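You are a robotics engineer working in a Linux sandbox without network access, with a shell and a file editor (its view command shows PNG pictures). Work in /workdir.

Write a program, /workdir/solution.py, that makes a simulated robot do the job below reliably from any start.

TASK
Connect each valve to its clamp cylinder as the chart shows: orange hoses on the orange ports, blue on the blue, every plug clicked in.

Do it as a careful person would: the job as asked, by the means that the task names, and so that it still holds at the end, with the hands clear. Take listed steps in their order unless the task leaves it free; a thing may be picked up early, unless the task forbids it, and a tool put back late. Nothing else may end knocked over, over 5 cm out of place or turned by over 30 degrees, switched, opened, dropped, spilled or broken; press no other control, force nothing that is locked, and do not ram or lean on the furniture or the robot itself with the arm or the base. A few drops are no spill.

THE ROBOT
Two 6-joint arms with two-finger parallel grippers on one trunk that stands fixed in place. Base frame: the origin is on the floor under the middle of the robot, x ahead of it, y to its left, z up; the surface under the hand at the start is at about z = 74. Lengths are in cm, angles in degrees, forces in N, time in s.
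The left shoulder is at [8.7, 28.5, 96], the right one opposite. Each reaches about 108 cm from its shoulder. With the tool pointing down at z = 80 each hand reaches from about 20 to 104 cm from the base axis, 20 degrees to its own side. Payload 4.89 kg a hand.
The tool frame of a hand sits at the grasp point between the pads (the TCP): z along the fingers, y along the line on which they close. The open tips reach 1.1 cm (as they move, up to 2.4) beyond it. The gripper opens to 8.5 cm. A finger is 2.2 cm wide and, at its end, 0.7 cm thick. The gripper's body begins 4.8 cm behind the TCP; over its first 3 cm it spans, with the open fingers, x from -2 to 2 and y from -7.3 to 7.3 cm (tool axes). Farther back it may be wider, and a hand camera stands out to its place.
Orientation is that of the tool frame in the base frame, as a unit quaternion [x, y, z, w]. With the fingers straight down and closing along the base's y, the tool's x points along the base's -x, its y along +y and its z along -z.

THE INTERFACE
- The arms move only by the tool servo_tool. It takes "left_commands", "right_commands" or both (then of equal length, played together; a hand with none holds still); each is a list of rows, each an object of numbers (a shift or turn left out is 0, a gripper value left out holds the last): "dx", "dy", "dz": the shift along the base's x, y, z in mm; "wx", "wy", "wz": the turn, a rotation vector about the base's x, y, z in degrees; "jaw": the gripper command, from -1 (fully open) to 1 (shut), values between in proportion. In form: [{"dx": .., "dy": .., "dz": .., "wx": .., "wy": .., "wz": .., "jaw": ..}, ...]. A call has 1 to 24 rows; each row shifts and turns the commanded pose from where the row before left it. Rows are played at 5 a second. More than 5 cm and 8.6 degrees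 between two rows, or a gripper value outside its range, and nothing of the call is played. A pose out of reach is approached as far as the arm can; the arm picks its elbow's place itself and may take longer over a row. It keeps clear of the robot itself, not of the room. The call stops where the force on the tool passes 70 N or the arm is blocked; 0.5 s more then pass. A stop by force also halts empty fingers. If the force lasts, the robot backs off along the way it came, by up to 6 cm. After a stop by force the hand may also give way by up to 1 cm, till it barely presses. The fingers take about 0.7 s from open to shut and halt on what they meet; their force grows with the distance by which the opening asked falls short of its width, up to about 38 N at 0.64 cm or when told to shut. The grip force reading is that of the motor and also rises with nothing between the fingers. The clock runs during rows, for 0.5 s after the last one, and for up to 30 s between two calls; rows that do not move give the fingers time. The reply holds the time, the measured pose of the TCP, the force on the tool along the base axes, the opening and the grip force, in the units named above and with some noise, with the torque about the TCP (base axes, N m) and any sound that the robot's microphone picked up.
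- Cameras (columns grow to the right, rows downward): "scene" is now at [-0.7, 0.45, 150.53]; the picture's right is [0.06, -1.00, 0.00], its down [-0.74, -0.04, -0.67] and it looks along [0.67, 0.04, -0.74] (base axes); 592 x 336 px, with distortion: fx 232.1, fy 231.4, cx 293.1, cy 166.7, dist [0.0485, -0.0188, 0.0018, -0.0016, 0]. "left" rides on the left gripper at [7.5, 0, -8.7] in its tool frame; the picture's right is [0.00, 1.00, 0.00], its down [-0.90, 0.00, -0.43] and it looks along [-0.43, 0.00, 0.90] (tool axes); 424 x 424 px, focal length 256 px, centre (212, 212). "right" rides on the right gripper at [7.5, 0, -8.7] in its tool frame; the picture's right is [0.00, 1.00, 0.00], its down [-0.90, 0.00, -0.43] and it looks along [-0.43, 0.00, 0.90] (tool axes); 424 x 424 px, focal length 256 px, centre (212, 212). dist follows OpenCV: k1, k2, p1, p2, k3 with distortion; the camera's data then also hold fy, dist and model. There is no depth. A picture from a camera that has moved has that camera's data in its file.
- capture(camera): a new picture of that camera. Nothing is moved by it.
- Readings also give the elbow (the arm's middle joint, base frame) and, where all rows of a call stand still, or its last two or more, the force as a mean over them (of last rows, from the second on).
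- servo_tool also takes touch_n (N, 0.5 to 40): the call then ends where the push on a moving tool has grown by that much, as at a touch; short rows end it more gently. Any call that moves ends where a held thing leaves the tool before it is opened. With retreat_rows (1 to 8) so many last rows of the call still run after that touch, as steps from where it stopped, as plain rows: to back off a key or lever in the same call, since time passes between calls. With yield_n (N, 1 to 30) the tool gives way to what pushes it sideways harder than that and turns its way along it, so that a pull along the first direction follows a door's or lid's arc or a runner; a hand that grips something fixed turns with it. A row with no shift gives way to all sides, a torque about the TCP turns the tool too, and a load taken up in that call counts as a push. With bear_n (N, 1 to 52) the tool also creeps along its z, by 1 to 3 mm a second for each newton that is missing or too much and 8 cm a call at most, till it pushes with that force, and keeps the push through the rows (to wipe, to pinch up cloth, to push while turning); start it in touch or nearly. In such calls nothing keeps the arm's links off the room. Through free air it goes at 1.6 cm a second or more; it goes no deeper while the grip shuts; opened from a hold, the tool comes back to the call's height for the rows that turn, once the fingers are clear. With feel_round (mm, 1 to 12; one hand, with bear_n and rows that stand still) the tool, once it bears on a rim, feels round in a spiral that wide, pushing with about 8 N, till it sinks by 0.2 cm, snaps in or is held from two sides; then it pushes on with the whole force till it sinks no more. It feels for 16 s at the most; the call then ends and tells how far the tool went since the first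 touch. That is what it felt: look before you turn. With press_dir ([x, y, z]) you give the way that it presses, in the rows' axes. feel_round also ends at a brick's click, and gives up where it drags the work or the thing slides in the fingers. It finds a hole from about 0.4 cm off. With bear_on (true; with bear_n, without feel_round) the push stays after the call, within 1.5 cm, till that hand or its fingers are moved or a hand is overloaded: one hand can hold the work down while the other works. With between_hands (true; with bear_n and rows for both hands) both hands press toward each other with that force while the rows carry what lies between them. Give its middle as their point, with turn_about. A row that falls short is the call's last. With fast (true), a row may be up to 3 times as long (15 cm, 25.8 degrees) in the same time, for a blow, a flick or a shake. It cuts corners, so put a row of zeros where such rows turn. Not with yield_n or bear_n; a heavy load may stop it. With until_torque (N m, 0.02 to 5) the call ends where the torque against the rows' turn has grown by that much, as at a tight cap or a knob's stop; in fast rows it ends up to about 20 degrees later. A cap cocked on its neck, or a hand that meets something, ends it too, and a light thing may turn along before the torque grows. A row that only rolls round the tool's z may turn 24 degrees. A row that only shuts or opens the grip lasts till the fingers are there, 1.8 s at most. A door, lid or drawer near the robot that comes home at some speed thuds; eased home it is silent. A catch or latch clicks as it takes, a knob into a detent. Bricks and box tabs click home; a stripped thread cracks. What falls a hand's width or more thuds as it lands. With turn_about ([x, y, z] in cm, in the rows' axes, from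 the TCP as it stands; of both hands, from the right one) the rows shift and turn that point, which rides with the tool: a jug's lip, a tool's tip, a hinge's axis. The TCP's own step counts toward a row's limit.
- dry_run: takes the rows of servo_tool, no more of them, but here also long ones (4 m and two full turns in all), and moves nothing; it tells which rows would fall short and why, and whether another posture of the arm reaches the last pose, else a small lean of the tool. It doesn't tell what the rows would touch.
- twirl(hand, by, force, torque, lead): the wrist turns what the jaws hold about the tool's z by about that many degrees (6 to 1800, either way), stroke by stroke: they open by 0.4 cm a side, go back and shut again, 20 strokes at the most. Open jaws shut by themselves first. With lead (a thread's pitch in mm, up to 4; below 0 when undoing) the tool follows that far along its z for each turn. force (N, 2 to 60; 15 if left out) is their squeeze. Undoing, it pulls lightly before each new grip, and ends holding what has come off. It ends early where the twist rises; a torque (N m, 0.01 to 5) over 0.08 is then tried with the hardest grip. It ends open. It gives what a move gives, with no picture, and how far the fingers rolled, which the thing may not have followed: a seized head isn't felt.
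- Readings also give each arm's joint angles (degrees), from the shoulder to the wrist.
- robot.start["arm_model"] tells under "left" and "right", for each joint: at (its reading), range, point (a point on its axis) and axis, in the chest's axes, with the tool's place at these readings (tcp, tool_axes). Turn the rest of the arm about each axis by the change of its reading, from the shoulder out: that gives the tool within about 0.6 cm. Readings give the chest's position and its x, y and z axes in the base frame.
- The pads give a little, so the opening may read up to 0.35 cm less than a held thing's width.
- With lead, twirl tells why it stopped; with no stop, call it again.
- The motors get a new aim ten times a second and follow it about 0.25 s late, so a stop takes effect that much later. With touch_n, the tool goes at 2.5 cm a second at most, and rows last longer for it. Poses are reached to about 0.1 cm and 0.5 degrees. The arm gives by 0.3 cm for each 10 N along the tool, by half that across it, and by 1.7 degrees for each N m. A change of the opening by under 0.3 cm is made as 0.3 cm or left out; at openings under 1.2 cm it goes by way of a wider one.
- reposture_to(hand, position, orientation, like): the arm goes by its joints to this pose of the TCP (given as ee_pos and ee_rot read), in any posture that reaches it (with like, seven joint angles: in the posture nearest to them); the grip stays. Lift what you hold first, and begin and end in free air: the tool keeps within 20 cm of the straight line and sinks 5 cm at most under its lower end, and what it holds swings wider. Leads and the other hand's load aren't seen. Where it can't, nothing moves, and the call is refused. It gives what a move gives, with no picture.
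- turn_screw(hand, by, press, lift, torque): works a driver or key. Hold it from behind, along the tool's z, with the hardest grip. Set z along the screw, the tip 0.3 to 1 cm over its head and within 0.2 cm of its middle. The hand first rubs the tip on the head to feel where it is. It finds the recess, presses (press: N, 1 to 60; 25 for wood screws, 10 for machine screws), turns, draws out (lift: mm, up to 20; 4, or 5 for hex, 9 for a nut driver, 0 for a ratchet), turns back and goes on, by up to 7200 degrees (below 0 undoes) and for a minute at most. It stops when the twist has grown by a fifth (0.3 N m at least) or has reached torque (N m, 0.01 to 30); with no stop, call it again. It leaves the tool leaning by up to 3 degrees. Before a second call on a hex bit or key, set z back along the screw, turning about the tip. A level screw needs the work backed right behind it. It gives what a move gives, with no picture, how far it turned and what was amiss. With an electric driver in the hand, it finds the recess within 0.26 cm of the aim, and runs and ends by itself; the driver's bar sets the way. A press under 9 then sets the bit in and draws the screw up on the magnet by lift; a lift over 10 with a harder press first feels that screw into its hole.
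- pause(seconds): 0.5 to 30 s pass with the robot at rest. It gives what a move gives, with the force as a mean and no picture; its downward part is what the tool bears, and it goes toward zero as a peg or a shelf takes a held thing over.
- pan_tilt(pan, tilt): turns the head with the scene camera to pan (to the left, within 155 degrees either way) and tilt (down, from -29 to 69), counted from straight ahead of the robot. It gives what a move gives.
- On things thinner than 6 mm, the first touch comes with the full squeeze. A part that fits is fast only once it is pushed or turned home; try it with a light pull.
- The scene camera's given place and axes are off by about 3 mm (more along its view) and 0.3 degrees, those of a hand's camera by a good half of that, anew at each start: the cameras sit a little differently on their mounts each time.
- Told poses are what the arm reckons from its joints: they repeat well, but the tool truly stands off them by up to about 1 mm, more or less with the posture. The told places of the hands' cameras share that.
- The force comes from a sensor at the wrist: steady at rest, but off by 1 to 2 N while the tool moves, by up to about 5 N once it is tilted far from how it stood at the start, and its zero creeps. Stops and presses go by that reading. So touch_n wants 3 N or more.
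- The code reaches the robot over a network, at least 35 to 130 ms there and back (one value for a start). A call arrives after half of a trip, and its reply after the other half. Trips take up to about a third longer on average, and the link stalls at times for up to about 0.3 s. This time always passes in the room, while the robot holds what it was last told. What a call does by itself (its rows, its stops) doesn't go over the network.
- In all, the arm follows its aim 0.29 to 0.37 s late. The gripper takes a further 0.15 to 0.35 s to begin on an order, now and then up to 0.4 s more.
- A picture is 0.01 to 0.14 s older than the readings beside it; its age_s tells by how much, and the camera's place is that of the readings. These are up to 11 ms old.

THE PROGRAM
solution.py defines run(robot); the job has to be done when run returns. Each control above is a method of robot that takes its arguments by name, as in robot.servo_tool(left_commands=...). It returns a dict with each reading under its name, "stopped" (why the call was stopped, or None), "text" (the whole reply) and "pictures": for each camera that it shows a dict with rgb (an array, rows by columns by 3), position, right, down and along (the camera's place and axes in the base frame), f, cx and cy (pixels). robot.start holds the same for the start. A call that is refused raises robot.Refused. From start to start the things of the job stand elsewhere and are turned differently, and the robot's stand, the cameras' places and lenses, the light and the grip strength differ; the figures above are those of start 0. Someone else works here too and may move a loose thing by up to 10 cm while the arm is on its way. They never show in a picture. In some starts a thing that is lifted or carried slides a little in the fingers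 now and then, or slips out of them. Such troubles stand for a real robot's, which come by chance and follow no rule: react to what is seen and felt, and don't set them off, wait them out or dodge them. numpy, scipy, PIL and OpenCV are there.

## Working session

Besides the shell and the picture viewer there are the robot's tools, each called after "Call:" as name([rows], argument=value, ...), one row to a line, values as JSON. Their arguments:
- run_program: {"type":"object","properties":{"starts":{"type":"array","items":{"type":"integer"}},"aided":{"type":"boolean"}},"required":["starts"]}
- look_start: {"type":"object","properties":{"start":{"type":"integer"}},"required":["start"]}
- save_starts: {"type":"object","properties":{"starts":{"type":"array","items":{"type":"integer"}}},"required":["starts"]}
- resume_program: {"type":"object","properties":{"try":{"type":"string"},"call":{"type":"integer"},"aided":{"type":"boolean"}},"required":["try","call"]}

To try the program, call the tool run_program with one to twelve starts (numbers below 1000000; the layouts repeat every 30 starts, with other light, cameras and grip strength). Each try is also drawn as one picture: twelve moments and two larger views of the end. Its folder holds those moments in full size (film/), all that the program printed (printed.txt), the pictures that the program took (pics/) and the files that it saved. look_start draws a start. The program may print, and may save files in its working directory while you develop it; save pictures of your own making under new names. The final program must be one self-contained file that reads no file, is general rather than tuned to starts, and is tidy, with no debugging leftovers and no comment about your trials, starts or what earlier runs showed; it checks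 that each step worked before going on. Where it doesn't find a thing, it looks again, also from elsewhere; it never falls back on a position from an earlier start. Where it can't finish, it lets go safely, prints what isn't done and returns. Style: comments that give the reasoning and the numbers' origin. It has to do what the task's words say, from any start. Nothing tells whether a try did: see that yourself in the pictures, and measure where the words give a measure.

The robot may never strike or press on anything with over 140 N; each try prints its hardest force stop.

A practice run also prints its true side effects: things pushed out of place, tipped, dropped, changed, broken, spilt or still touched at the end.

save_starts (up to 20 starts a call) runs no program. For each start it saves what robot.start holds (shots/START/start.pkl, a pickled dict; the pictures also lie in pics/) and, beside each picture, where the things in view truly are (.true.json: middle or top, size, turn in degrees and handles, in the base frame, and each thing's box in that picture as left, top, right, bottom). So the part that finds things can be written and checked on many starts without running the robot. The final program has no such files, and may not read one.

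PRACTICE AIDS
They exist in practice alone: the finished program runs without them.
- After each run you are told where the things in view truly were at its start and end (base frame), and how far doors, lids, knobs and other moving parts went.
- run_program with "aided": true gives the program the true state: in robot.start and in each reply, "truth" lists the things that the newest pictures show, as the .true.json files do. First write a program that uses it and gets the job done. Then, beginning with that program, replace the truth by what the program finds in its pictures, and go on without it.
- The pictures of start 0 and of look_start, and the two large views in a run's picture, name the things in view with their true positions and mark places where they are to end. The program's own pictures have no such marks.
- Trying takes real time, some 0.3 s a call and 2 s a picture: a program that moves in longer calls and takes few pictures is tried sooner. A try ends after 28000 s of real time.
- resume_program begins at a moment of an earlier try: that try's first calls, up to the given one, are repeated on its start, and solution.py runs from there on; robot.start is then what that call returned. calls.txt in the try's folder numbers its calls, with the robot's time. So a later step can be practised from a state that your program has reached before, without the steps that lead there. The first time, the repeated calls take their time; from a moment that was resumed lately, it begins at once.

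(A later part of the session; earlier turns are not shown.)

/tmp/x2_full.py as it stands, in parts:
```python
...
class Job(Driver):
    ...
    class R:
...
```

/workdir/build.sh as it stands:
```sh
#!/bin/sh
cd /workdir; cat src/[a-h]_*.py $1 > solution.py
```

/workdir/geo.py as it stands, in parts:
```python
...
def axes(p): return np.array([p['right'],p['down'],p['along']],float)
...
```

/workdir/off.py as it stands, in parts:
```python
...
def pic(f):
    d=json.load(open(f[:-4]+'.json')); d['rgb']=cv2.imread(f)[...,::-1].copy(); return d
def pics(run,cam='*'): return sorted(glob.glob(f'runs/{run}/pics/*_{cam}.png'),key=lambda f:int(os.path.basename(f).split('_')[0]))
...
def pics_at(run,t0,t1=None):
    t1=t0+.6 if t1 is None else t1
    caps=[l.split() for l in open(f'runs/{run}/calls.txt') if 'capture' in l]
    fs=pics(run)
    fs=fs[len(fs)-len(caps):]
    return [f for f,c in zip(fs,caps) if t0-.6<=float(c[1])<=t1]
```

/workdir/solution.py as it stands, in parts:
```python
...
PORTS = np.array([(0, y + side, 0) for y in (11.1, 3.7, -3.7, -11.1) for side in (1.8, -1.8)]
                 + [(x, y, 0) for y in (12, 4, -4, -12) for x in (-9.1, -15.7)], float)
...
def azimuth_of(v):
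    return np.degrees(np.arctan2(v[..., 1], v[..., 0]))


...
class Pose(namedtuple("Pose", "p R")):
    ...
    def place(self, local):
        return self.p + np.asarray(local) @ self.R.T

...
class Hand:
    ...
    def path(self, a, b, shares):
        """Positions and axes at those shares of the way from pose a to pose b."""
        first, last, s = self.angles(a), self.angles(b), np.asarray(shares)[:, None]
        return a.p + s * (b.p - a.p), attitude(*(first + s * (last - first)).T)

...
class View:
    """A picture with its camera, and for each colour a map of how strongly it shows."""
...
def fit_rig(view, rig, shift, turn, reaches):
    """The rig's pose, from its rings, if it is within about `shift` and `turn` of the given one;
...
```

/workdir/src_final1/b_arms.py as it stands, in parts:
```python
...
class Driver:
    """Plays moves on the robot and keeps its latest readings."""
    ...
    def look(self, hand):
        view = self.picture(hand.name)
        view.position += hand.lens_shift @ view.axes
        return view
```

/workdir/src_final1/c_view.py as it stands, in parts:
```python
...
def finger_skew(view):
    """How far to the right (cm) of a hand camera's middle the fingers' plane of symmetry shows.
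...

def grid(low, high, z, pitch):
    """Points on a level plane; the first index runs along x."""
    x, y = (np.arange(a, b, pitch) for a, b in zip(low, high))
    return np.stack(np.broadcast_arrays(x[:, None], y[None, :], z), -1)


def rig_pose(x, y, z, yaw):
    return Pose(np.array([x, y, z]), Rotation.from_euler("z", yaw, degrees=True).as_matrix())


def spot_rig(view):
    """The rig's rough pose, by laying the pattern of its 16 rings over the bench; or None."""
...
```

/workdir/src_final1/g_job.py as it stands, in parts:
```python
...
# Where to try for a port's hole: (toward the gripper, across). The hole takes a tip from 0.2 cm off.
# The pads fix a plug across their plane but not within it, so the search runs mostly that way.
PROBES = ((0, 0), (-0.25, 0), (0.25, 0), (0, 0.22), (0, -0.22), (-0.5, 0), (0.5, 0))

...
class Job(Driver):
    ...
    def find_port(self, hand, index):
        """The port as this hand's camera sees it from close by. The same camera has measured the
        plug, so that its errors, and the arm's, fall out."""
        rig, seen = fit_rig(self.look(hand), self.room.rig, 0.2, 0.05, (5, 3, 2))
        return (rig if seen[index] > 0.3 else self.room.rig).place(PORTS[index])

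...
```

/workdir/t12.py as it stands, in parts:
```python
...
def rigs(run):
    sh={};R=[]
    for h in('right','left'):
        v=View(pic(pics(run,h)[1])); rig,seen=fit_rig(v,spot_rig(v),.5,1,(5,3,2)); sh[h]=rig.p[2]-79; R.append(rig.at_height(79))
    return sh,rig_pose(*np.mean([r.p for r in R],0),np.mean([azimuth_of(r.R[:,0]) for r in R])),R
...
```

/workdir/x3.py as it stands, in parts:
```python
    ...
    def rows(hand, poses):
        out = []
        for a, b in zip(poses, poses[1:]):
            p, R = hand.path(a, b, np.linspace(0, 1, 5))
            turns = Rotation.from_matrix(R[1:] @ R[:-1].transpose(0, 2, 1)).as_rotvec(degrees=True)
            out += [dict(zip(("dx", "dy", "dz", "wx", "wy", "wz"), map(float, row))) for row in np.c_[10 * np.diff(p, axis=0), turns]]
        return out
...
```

View /workdir/v/a.png

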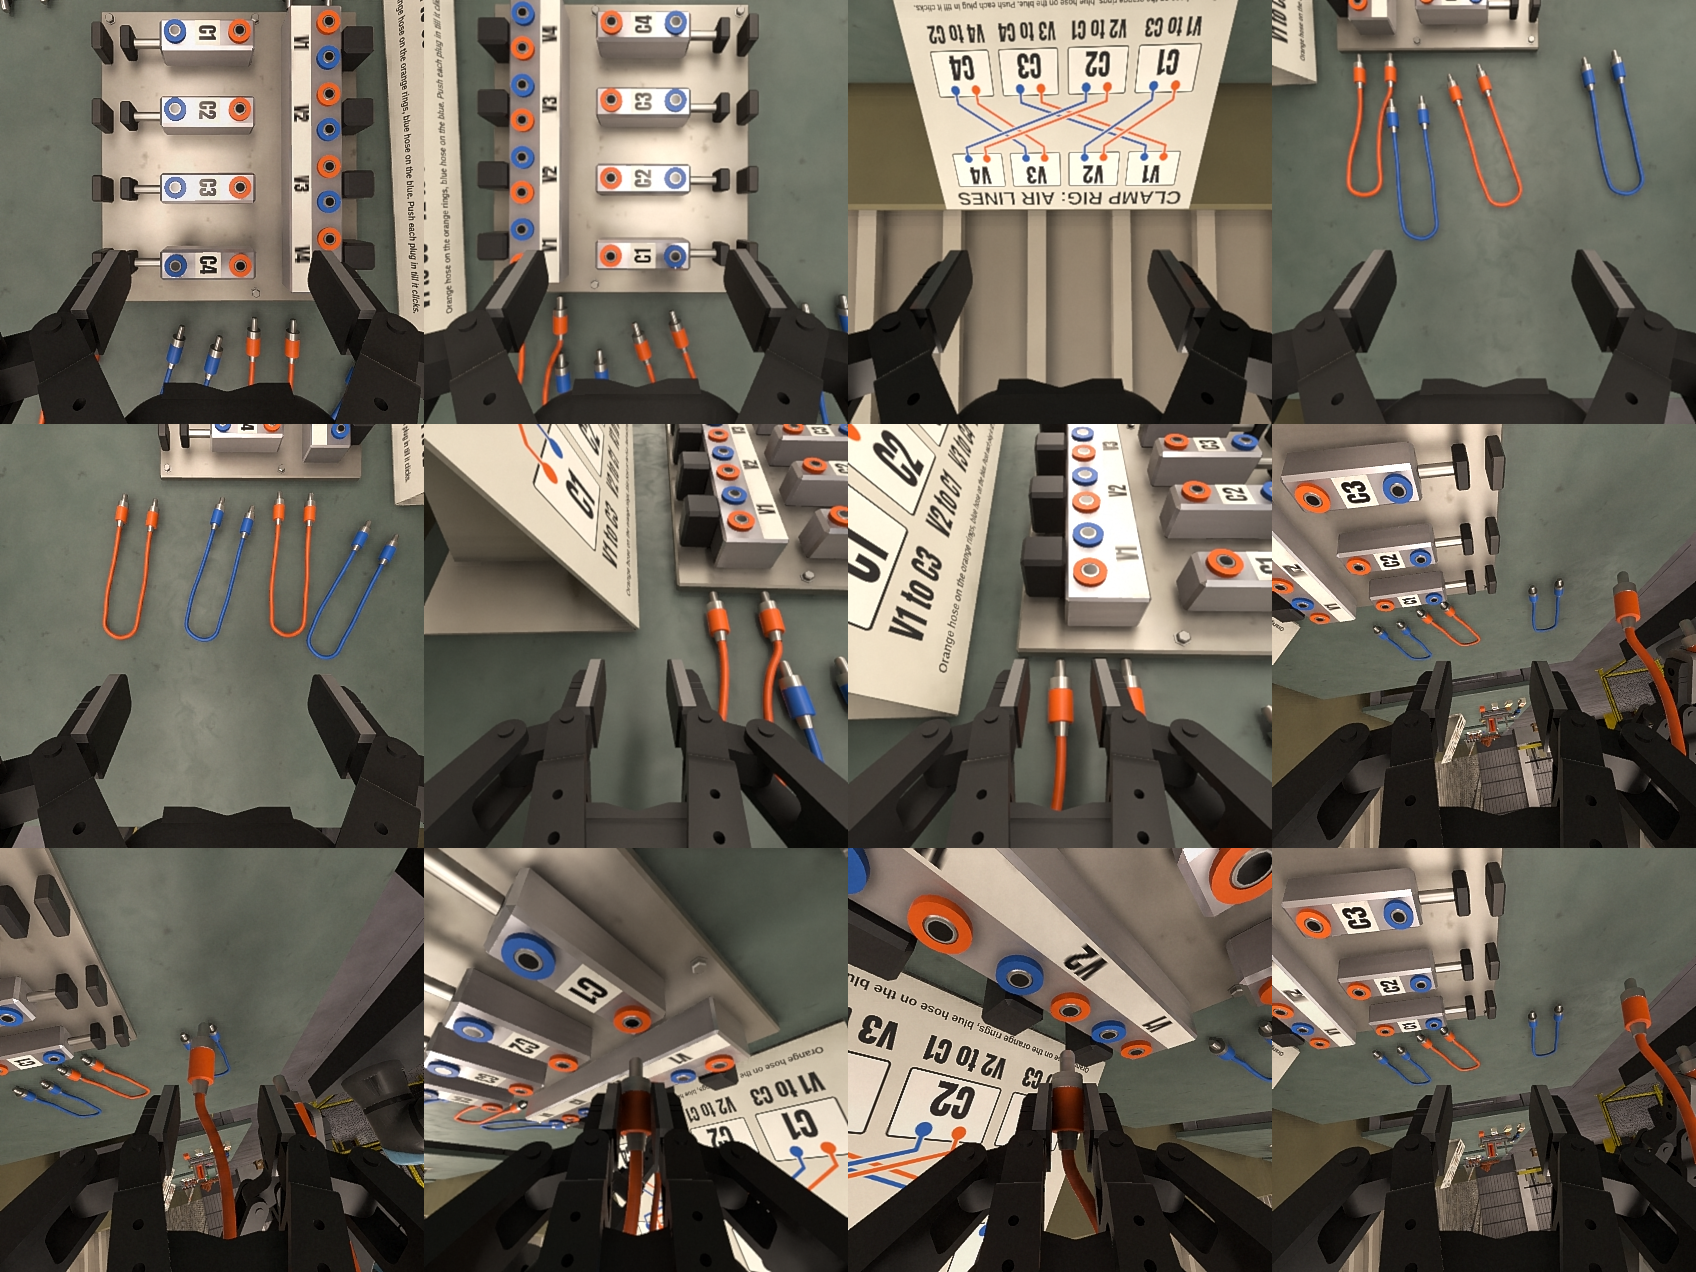

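```bash
cd /workdir && cat > u2.py <<'E'
from off import *
from solution import *
def curve(view,cols,rows=(245,300)):
    band = cv2.GaussianBlur(np.log(view.rgb[rows[0]:rows[1]].sum(2) + 30), (0, 0), 1.0)
    slope = np.tanh(cv2.Sobel(band, cv2.CV_32F, 1, 0) / 1.5)
    return np.array([-(slope * np.roll(slope[:, ::-1], s, 1))[:, cols].sum() for s in SH])
SH=np.arange(-40,41)
def peak(m):
    b=1+m[1:-1].argmax(); a,t,c=m[b-1:b+2]
    other=m[np.abs(np.arange(len(m))-b)>5].max()
    return (SH[b]+np.clip(.5*(c-a)/(2*t-a-c),-1,1))/2*12.5/256, t, other/t
allc=np.arange(60,364); fing=np.r_[60:150,274:364]
worst=[]
for run in sorted(glob.glob('runs/0[345]*_start*')):
    run=os.path.basename(run)
    if not os.path.exists(f'runs/{run}/pics/000_left.png') or int(run[:3]) not in (35,36,37,46,50): continue
    for h in('right','left'):
        fs=pics(run,h)[:4]
        fs=fs[:3] if h=='right' else fs[:2]+fs[3:4]
        vs=[View(pic(f)) for f in fs]
        a=[curve(v,allc) for v in vs]; b=[curve(v,fing) for v in vs]
        pa=np.array([peak(m) for m in a]); pb=np.array([peak(m) for m in b]); ps=peak(sum(b)); 
        worst.append((max(pa[:,2].max(),0),run,h,pa[:,0],pa[:,2],pb[:,0],pb[:,2],ps))
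for w in sorted(worst,key=lambda w:-w[0])[:14]: print(w[1:3],*w[3:7],np.round(w[7],2))
print('sum ratio max',max(w[7][2] for w in worst),'single fing ratio max',max(w[6].max() for w in worst), 'spread',max(np.ptp(w[5]) for w in worst))
print('skews',np.std([w[7][0] for w in worst]),np.sort([abs(w[7][0]) for w in worst])[-6:],len(worst))
print('rig-sum',np.std([w[5][1]-w[7][0] for w in worst]),np.polyfit([w[7][0] for w in worst],[w[5][1] for w in worst],1))
E
python u2.py; grep -n "finger_skew\|lens_shift" src/*.py
```

```text
('050_start128', 'left') [-0.3  -0.32 -0.3 ] [0.27 0.86 0.18] [-0.3 -0.3 -0.3] [0.27 0.34 0.18] [  -0.3  2020.58    0.25]
('050_start113', 'right') [0.44 0.48 0.42] [0.29 0.72 0.26] [0.44 0.46 0.42] [0.29 0.44 0.26] [   0.44 1650.58    0.32]
('050_start117', 'left') [-0.21 -0.22 -0.21] [0.13 0.6  0.18] [-0.21 -0.22 -0.21] [0.13 0.26 0.18] [  -0.21 2303.19    0.17]
('050_start128', 'right') [0.03 0.02 0.03] [0.18 0.51 0.13] [0.03 0.03 0.03] [0.18 0.18 0.13] [   0.03 2905.8     0.15]
('037_start65', 'left') [-0.24 -0.24 -0.24] [0.21 0.49 0.14] [-0.24 -0.24 -0.24] [0.21 0.24 0.14] [  -0.24 2375.13    0.19]
('037_start68', 'right') [0.04 0.03 0.04] [0.13 0.48 0.15] [0.04 0.04 0.04] [0.15 0.16 0.15] [   0.04 2429.63    0.15]
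('046_start78', 'right') [-0.21 -0.2  -0.21] [0.24 0.4  0.15] [-0.21 -0.21 -0.21] [0.24 0.34 0.15] [  -0.21 2432.04    0.19]
('046_start85', 'right') [-0.24 -0.22 -0.24] [0.25 0.37 0.16] [-0.24 -0.24 -0.24] [0.23 0.29 0.17] [  -0.24 2437.01    0.2 ]
('035_start41', 'left') [ 0.  0. -0.] [0.24 0.36 0.11] [ 0. -0. -0.] [0.25 0.22 0.11] [  -0.   1966.92    0.16]
('036_start51', 'left') [0.16 0.15 0.15] [0.16 0.35 0.14] [0.16 0.16 0.15] [0.16 0.18 0.14] [   0.15 2677.18    0.15]
('035_start51', 'left') [0.16 0.15 0.15] [0.16 0.35 0.13] [0.16 0.16 0.15] [0.16 0.17 0.13] [   0.15 2690.18    0.15]
('035_start32', 'right') [-0.1  -0.11 -0.1 ] [0.14 0.33 0.16] [-0.1  -0.12 -0.1 ] [0.14 0.22 0.16] [  -0.11 2407.8     0.17]
('050_start117', 'right') [-0.27 -0.26 -0.26] [0.33 0.27 0.18] [-0.26 -0.27 -0.26] [0.31 0.22 0.18] [  -0.26 2287.21    0.22]
('037_start68', 'left') [-0.05 -0.05 -0.05] [0.17 0.33 0.11] [-0.05 -0.06 -0.05] [0.17 0.18 0.11] [  -0.05 2428.32    0.15]
sum ratio max 0.31997186 single fing ratio max 0.4356910288333893 spread 0.03839546170638641
skews 0.144398366007509 [0.28 0.3  0.32 0.32 0.34 0.44] 108
rig-sum 0.0044644532921302256 [ 1.01 -0.  ]
src/b_arms.py:19:        self.lens_shift = np.zeros(3)    # the camera's true place from its told one, along its own axes
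src/b_arms.py:199:        view.position += hand.lens_shift @ view.axes
src/c_view.py:61:def finger_skew(view):
src/g_job.py:122:            skew = finger_skew(view)
src/g_job.py:128:                    hand.lens_shift = np.array([-skew, 0, rig.p[2] - TABLE - PORT_HEIGHT])
src/z_resume.py:10:    for h in j.hands: h.lens_shift=np.array({'right': [-0.025144377276811698, 0, -0.02090616989626426], 'left': [-0.18805114811180623, 0, 0.06441890292843766]}[h.name])
```

```bash
cd /workdir && python - <<'E'
p='src/c_view.py'; s=open(p).read()
old=s[s.index('def finger_skew'):s.index('def grid')]
new='''def finger_skew(view):
    """How far to the right (cm) of a hand camera's middle the open fingers' plane of symmetry shows.
    Their tips are 12.5 cm from the lens and fill rows 245 to 300 in the columns used here; what shows
    between them may have symmetries of its own. The search covers 1 cm, six times a camera's usual error."""
    band = cv2.GaussianBlur(np.log(view.rgb[245:300].sum(2) + 30), (0, 0), 1.0)
    slope = np.tanh(cv2.Sobel(band, cv2.CV_32F, 1, 0) / 1.5)
    shifts, columns = np.arange(-41, 42), np.r_[60:150, 274:364]
    match = np.array([-(slope * np.roll(slope[:, ::-1], shift, 1))[:, columns].sum() for shift in shifts])
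    best = 1 + match[1:-1].argmax()
    before, top, after = match[best - 1:best + 2]
    shift = shifts[best] + np.clip(0.5 * (after - before) / (2 * top - before - after), -1, 1)
    return shift / 2 * 12.5 / view.focal[0]


'''
open(p,'w').write(s.replace(old,new))
E
./build.sh
cat > u3.py <<'E'
from off import *
from solution import *
from multiprocessing import Pool
def one(run):
    sh={};rigs=[]
    for h in('right','left'):
        v=View(pic(pics(run,h)[1])); k=finger_skew(v); v.position-=k*v.axes[0]; r=fit_rig(v,spot_rig(v),.5,1,(5,3,2))[0]; sh[h]=np.array([-k,0,r.p[2]-79]); rigs.append(np.r_[r.p[:2],79,azimuth_of(r.R[:,0])])
    rig=rig_pose(*np.mean(rigs,0))
    L=open(f'runs/{run}/log.txt').read().splitlines(); out=[]
    hov=[(float(l.split()[0]),l.split()[2]) for l in L if l.split()[1:2]==['hover']]
    for t,h in hov[::2][:8:2]+hov[1::2][1:8:2]:
        idx=next((int(l.split()[3][1:].split(',')[0]) for l in L if l.split()[1:3]==['plug_in',h] and len(l.split())>3 and float(l.split()[0])>=t),None)
        fs=[f for f in pics_at(run,t-1,t+1) if h in f]
        if not fs or idx is None: continue
        v=View(pic(fs[-1])); v.position+=sh[h]@v.axes; p0=v.position.copy()
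        ref=fit_rig(v,rig,.2,.05,(5,3,2))[0].place(PORTS[idx]); row=[np.linalg.norm(ref-rig.place(PORTS[idx]))]
        for shift,reaches in CFG:
            for e in (0,-.5,-.3,.3,.5):
                v.position=p0+e*v.axes[1]
                r,seen=fit_rig(v,rig,shift,.05,reaches); p=(r if seen[idx]>.3 else rig).place(PORTS[idx])
                row.append(np.linalg.norm(p-e*v.axes[1]-ref))
        out.append(row)
    return out
CFG=[(.2,(5,3,2)),(.3,(8,5,3,2)),(.3,(11,7,4,2))]
runs=[os.path.basename(r) for r in sorted(glob.glob('runs/046_*'))+sorted(glob.glob('runs/037_*'))]
with Pool(4) as P: R=np.array(sum(P.map(one,runs),[]))
print(len(R),'port moved by',np.percentile(R[:,0],[50,90,100]))
for k,c in enumerate(CFG):
    E=R[:,1+5*k:6+5*k]; print(c,'med',np.median(E,0),'>0.1',(E>.1).mean(0),'max',E.max(0))
E
nproc; time python u3.py
```

```text
2
192 port moved by [0.16 0.32 0.45]
(0.2, (5, 3, 2)) med [0.   0.06 0.01 0.01 0.42] >0.1 [0.   0.45 0.08 0.13 0.53] max [0.   0.93 0.74 0.69 0.89]
(0.3, (8, 5, 3, 2)) med [0.   0.01 0.   0.   0.01] >0.1 [0.   0.07 0.   0.03 0.17] max [0.04 0.93 0.04 0.69 0.89]
(0.3, (11, 7, 4, 2)) med [0.   0.01 0.   0.   0.01] >0.1 [0.   0.02 0.   0.   0.07] max [0.04 0.93 0.05 0.05 0.89]
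real	1m13.049s
user	2m21.247s
sys	0m0.862s
```

```bash
cd /workdir && python - <<'E'
p='src/g_job.py'; s=open(p).read()
old='''        plug, so that its errors, and the arm's, fall out."""
        rig, seen = fit_rig(self.look(hand), self.room.rig, 0.2, 0.05, (5, 3, 2))'''
new='''        plug, so that its errors, and the arm's, fall out. They may shift the rings by 0.6 cm, or 11 pixels."""
        rig, seen = fit_rig(self.look(hand), self.room.rig, 0.3, 0.05, (11, 7, 4, 2))'''
assert old in s; s=s.replace(old,new)
old='''# The pads fix a plug across their plane but not within it, so the search runs mostly that way.
PROBES = ((0, 0), (-0.25, 0), (0.25, 0), (0, 0.22), (0, -0.22), (-0.5, 0), (0.5, 0))'''
new='''# The pads fix a plug across their plane but not within it, so the search runs that way first.
PROBES = ((0, 0), (-0.25, 0), (0.25, 0), (0, 0.22), (0, -0.22), (-0.5, 0), (0.5, 0),
          (0, 0.48), (0, -0.48), (-0.33, 0.3), (-0.33, -0.3), (0.33, 0.3), (0.33, -0.3))'''
assert old in s; s=s.replace(old,new)
open(p,'w').write(s)
E
cat > src/z_stress.py <<'E'

_OFF = {}
_picS = Driver.picture
def _picT(self, camera):
    v = _picS(self, camera)
    if camera in _OFF: v.position += _OFF[camera] @ v.axes
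    return v
Driver.picture = _picT
_runS = run
def run(robot):
    global _LIMIT
    _LIMIT = 1500
    sk = finger_skew(View(robot.start["pictures"]["right"]))
    if abs(sk - 0.44) > 0.03:
        rng = np.random.default_rng(int(abs(robot.start["left_ee_pos"][0] * 1000 + robot.start["right_ee_pos"][1] * 77)))
        for h in ("left", "right"): _OFF[h] = np.array([0, 0.33, 0.25]) * rng.choice([-1, 1], 3)
    print("offsets", _OFF)
    _runS(robot)
E
./build.sh "src/y_debug.py src/z_stress.py"; python -c "import solution"
```

```text
(no output)
```

Call:
run_program(starts=[113,130,131,132], aided=true)

```text
start 113: the program ran to its end; ended at 861 s after 437 calls; force stops 0; side effects: none; picture: runs/051_start113/film.png
truly, at the start (base frame, cm): orange air hose middle [54.9, -38.1, 74.4]; orange hose plug middle [54.4, -26.9, 74.8], turned -9.0 degrees; orange hose plug middle [59.0, -27.6, 74.8], turned -9.0 degrees; blue air hose middle [48.1, 25.9, 74.4]; blue hose plug middle [48.2, 14.7, 74.8], turned -167.0 degrees; blue hose plug middle [52.7, 15.7, 74.8], turned -167.0 degrees; orange air hose middle [67.0, 27.7, 74.4]; orange hose plug middle [68.2, 16.6, 74.8], turned -162.0 degrees; orange hose plug middle [72.6, 18.0, 74.8], turned -162.0 degrees; blue air hose middle [67.9, -38.5, 74.4]; blue hose plug middle [68.7, -27.3, 74.8], turned -16.0 degrees; blue hose plug middle [73.1, -28.6, 74.8], turned -16.0 degrees; orange air hose middle [79.6, -37.6, 74.4]; orange hose plug middle [77.8, -26.5, 74.8], turned -3.0 degrees; orange hose plug middle [82.4, -26.7, 74.8], turned -3.0 degrees; blue air hose middle [78.5, 32.5, 74.4]
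truly, at the end (base frame, cm): orange air hose middle [80.8, -7.0, 90.4]; orange hose plug middle [84.9, -14.2, 80.1], turned -179.0 degrees; orange hose plug middle [75.8, -1.0, 80.1], turned 175.0 degrees; blue air hose middle [78.2, -3.7, 89.7]; blue hose plug middle [84.9, 4.3, 80.1], turned 16.0 degrees; blue hose plug middle [69.2, -9.0, 80.1], turned 47.0 degrees; orange air hose middle [81.5, -1.3, 90.0]; orange hose plug middle [84.9, 7.9, 80.1], turned 31.0 degrees; orange hose plug middle [75.8, -9.0, 80.1], turned 76.0 degrees; blue air hose middle [76.6, -15.0, 90.1]; blue hose plug middle [84.9, -10.5, 80.1], turned -179.0 degrees; blue hose plug middle [69.2, -17.0, 80.1], turned -120.0 degrees; orange air hose middle [80.6, -10.7, 90.6]; orange hose plug middle [84.9, -6.9, 80.1], turned -165.0 degrees; orange hose plug middle [75.8, -17.0, 80.1], turned -107.0 degrees; blue air hose middle [77.3, -9.9, 89.5]
offsets {}
The chart shows V1 to C3, V2 to C1, V3 to C4, V4 to C2
All eight hoses are on, every plug clicked in.
done 8 sounds []

start 130: the program ran to its end; ended at 962 s after 537 calls; force stops 0; side effects: none; picture: runs/051_start130/film.png
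truly, at the start (base frame, cm): orange air hose middle [50.6, -33.0, 74.4]; orange hose plug middle [43.8, -24.1, 74.8], turned 25.0 degrees; orange hose plug middle [47.9, -22.0, 74.8], turned 27.0 degrees; blue air hose middle [49.4, 25.8, 74.4]; blue hose plug middle [49.1, 14.6, 74.8], turned -170.0 degrees; blue hose plug middle [53.6, 15.4, 74.8], turned -170.0 degrees; orange air hose middle [56.2, 32.6, 74.7]; orange hose plug middle [56.9, 22.0, 75.0], turned -4.0 degrees; orange hose plug middle [60.3, 22.5, 74.8], turned 29.0 degrees; blue air hose middle [60.5, -38.9, 74.4]; blue hose plug middle [57.5, -27.9, 74.8], turned 4.0 degrees; blue hose plug middle [62.6, -27.9, 74.8], turned 2.0 degrees; orange air hose middle [69.2, -42.6, 74.4]; orange hose plug middle [67.0, -31.7, 74.8], turned -1.0 degrees; orange hose plug middle [71.6, -31.6, 74.8], turned -2.0 degrees; blue air hose middle [70.8, 27.1, 74.4]
truly, at the end (base frame, cm): orange air hose middle [69.4, 3.2, 90.8]; orange hose plug middle [74.9, 0.5, 80.1], turned 135.0 degrees; orange hose plug middle [65.8, 7.0, 80.1], turned 165.0 degrees; blue air hose middle [68.5, -3.4, 89.7]; blue hose plug middle [74.9, 4.3, 80.1], turned 16.0 degrees; blue hose plug middle [59.2, -9.0, 80.1], turned 80.0 degrees; orange air hose middle [70.6, -7.6, 90.5]; orange hose plug middle [74.9, -14.3, 80.1], turned -61.0 degrees; orange hose plug middle [65.8, -1.0, 80.1], turned 31.0 degrees; blue air hose middle [67.3, 2.3, 90.2]; blue hose plug middle [74.9, -3.1, 80.1], turned 135.0 degrees; blue hose plug middle [59.2, 7.0, 80.1], turned 148.0 degrees; orange air hose middle [70.2, -10.7, 90.6]; orange hose plug middle [74.9, -6.9, 80.1], turned -150.0 degrees; orange hose plug middle [65.8, -17.0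, 80.1], turned -108.0 degrees; blue air hose middle [67.0, -10.0, 89.4]
offsets {'left': array([-0.  ,  0.33,  0.25]), 'right': array([ 0.  , -0.33,  0.25])}
The chart shows V1 to C3, V2 to C1, V3 to C4, V4 to C2
Trouble: the plug did not click in
All eight hoses are on, every plug clicked in.
done 8 sounds []

start 131: the program ran to its end; ended at 941 s after 497 calls; force stops 0; side effects: none; picture: runs/051_start131/film.png
truly, at the start (base frame, cm): orange air hose middle [50.8, -15.4, 74.4]; orange hose plug middle [42.7, -7.6, 74.8], turned 34.0 degrees; orange hose plug middle [46.5, -5.0, 74.8], turned 34.0 degrees; blue air hose middle [42.6, 29.6, 74.4]; blue hose plug middle [43.4, 18.4, 74.8], turned -164.0 degrees; blue hose plug middle [47.8, 19.6, 74.8], turned -164.0 degrees; orange air hose middle [57.4, 36.0, 74.4]; orange hose plug middle [55.9, 24.9, 74.8], turned -176.0 degrees; orange hose plug middle [60.5, 25.2, 74.8], turned -176.0 degrees; blue air hose middle [57.8, -26.1, 74.6]; blue hose plug middle [52.3, -16.2, 74.9], turned 18.0 degrees; blue hose plug middle [57.0, -14.8, 74.8], turned 15.0 degrees; orange air hose middle [74.6, -27.6, 74.4]; orange hose plug middle [71.4, -16.8, 74.8], turned 5.0 degrees; orange hose plug middle [76.0, -16.4, 74.8], turned 5.0 degrees; blue air hose middle [78.2, 36.3, 74.4]
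truly, at the end (base frame, cm): orange air hose middle [74.7, 3.0, 90.4]; orange hose plug middle [79.9, -4.2, 80.2], turned -180.0 degrees; orange hose plug middle [70.8, 9.0, 80.1], turned 149.0 degrees; blue air hose middle [72.3, 8.6, 86.5]; blue hose plug middle [79.9, 6.9, 80.1], turned -45.0 degrees; blue hose plug middle [64.3, 16.9, 80.2], turned 32.0 degrees; orange air hose middle [76.4, 8.8, 90.0]; orange hose plug middle [79.9, 17.9, 80.1], turned 30.0 degrees; orange hose plug middle [70.8, 1.0, 80.1], turned 76.0 degrees; blue air hose middle [72.4, 0.5, 89.6]; blue hose plug middle [79.9, -7.9, 80.1], turned 150.0 degrees; blue hose plug middle [64.3, 9.0, 80.1], turned 175.0 degrees; orange air hose middle [74.1, -0.9, 90.0]; orange hose plug middle [79.9, 3.1, 80.1], turned -166.0 degrees; orange hose plug middle [70.8, -7.0, 80.1], turned -105.0 degrees; blue air hose middle [72.9, 7.0, 89.9]
offsets {'left': array([ 0.  , -0.33, -0.25]), 'right': array([-0.  ,  0.33,  0.25])}
The chart shows V1 to C3, V2 to C1, V3 to C4, V4 to C2
Trouble: the plug is not where it should be
All eight hoses are on, every plug clicked in.
done 8 sounds []

start 132: the program ran to its end; ended at 960 s after 542 calls; force stops 0; side effects: none; picture: runs/051_start132/film.png
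truly, at the start (base frame, cm): orange air hose middle [51.9, -42.1, 74.4]; orange hose plug middle [46.8, -32.0, 74.8], turned 15.0 degrees; orange hose plug middle [51.2, -30.8, 74.8], turned 15.0 degrees; blue air hose middle [38.1, 16.1, 74.4]; blue hose plug middle [36.2, 5.0, 74.8], turned -178.0 degrees; blue hose plug middle [40.8, 5.2, 74.8], turned -178.0 degrees; orange air hose middle [64.1, 19.2, 74.9]; orange hose plug middle [56.1, 11.7, 74.8], turned 144.0 degrees; orange hose plug middle [58.0, 9.9, 74.8], turned 136.0 degrees; blue air hose middle [59.8, -47.5, 74.8]; blue hose plug middle [57.0, -37.2, 75.0], turned -157.0 degrees; blue hose plug middle [59.7, -36.7, 74.8], turned 173.0 degrees; orange air hose middle [69.5, -44.0, 74.4]; orange hose plug middle [70.4, -32.7, 74.8], turned -16.0 degrees; orange hose plug middle [74.4, -34.0, 74.8], turned -13.0 degrees; blue air hose middle [67.0, 22.5, 74.4]
truly, at the end (base frame, cm): orange air hose middle [68.6, -16.2, 90.1]; orange hose plug middle [74.9, -11.9, 80.1], turned -150.0 degrees; orange hose plug middle [65.8, -22.0, 80.1], turned -109.0 degrees; blue air hose middle [66.5, -3.8, 90.1]; blue hose plug middle [59.2, 2.0, 80.1], turned 159.0 degrees; blue hose plug middle [74.9, -8.1, 80.1], turned 136.0 degrees; orange air hose middle [68.7, -12.7, 90.3]; orange hose plug middle [65.8, -6.0, 80.1], turned 91.0 degrees; orange hose plug middle [74.9, -19.3, 80.1], turned 140.0 degrees; blue air hose middle [66.9, -14.3, 89.6]; blue hose plug middle [59.2, -6.0, 80.1], turned -17.0 degrees; blue hose plug middle [74.9, -22.8, 80.1], turned -31.0 degrees; orange air hose middle [70.4, -3.6, 90.2]; orange hose plug middle [74.9, -4.5, 80.1], turned 135.0 degrees; orange hose plug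 middle [65.8, 2.0, 80.1], turned 132.0 degrees; blue air hose middle [66.6, -19.2, 90.3]
offsets {'left': array([0.  , 0.33, 0.25]), 'right': array([0.  , 0.33, 0.25])}
The chart shows V1 to C3, V2 to C1, V3 to C4, V4 to C2
All eight hoses are on, every plug clicked in.
done 8 sounds []
```

```bash
cd /workdir && for r in runs/051_*; do echo $r; grep -E "INSPECT|TROUBLE|BLOCKED|thud|pop" $r/log.txt | cut -c1-170; grep -c "touch_n': 19" $r/log.txt; done; ./build.sh && awk 'length>120' solution.py; python -c "import solution"; python -m pyflakes solution.py 2>/dev/null; grep -c "_log\|_OFF" solution.py; cp solution.py final2.py; rm -rf src_final2; cp -r src src_final2; md5sum solution.py; diff final1.py final2.py
```

```text
runs/051_start113
 860.7   INSPECT unseen set() [0 0 0 0 0 0 0 0 0 0 0 0 0 0 0 0] [7 5 6 5 6 5 7 5 7 6 4 6 6 6 7 5]
17
runs/051_start130
 400.4   TROUBLE in plug_in : the plug did not click in
 962.3   INSPECT unseen set() [0 0 0 0 0 0 0 0 0 0 0 0 0 0 0 0] [6 7 7 7 6 3 7 4 7 6 5 7 6 6 5 4]
23
runs/051_start131
 568.4   TROUBLE in take : the plug is not where it should be
 940.5   INSPECT unseen set() [0 0 0 0 0 0 0 0 0 0 0 0 0 0 0 0] [6 6 6 6 6 6 7 6 3 5 5 8 4 7 5 7]
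23
runs/051_start132
 959.9   INSPECT unseen set() [0 0 0 0 0 0 0 0 0 0 0 0 0 0 0 0] [6 6 6 7 5 6 7 6 6 7 5 8 6 7 7 8]
17
0
4c8466ac321038c83ad5068077681840  solution.py
444,445c444,446
<     """How far to the right (cm) of a hand camera's middle the fingers' plane of symmetry shows.
<     Their tips are 12.5 cm from the lens and fill rows 245 to 300."""
---
>     """How far to the right (cm) of a hand camera's middle the open fingers' plane of symmetry shows.
>     Their tips are 12.5 cm from the lens and fill rows 245 to 300 in the columns used here; what shows
>     between them may have symmetries of its own. The search covers 1 cm, six times a camera's usual error."""
448,449c449,450
<     shifts = np.arange(-16, 17)
<     match = np.array([-(slope * np.roll(slope[:, ::-1], shift, 1))[:, 60:-60].sum() for shift in shifts])
---
>     shifts, columns = np.arange(-41, 42), np.r_[60:150, 274:364]
>     match = np.array([-(slope * np.roll(slope[:, ::-1], shift, 1))[:, columns].sum() for shift in shifts])
975,976c976,978
< # The pads fix a plug across their plane but not within it, so the search runs mostly that way.
< PROBES = ((0, 0), (-0.25, 0), (0.25, 0), (0, 0.22), (0, -0.22), (-0.5, 0), (0.5, 0))
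---
> # The pads fix a plug across their plane but not within it, so the search runs that way first.
> PROBES = ((0, 0), (-0.25, 0), (0.25, 0), (0, 0.22), (0, -0.22), (-0.5, 0), (0.5, 0),
>           (0, 0.48), (0, -0.48), (-0.33, 0.3), (-0.33, -0.3), (0.33, 0.3), (0.33, -0.3))
1462,1463c1464,1465
<         plug, so that its errors, and the arm's, fall out."""
<         rig, seen = fit_rig(self.look(hand), self.room.rig, 0.2, 0.05, (5, 3, 2))
---
>         plug, so that its errors, and the arm's, fall out. They may shift the rings by 0.6 cm, or 11 pixels."""
>         rig, seen = fit_rig(self.look(hand), self.room.rig, 0.3, 0.05, (11, 7, 4, 2))
```

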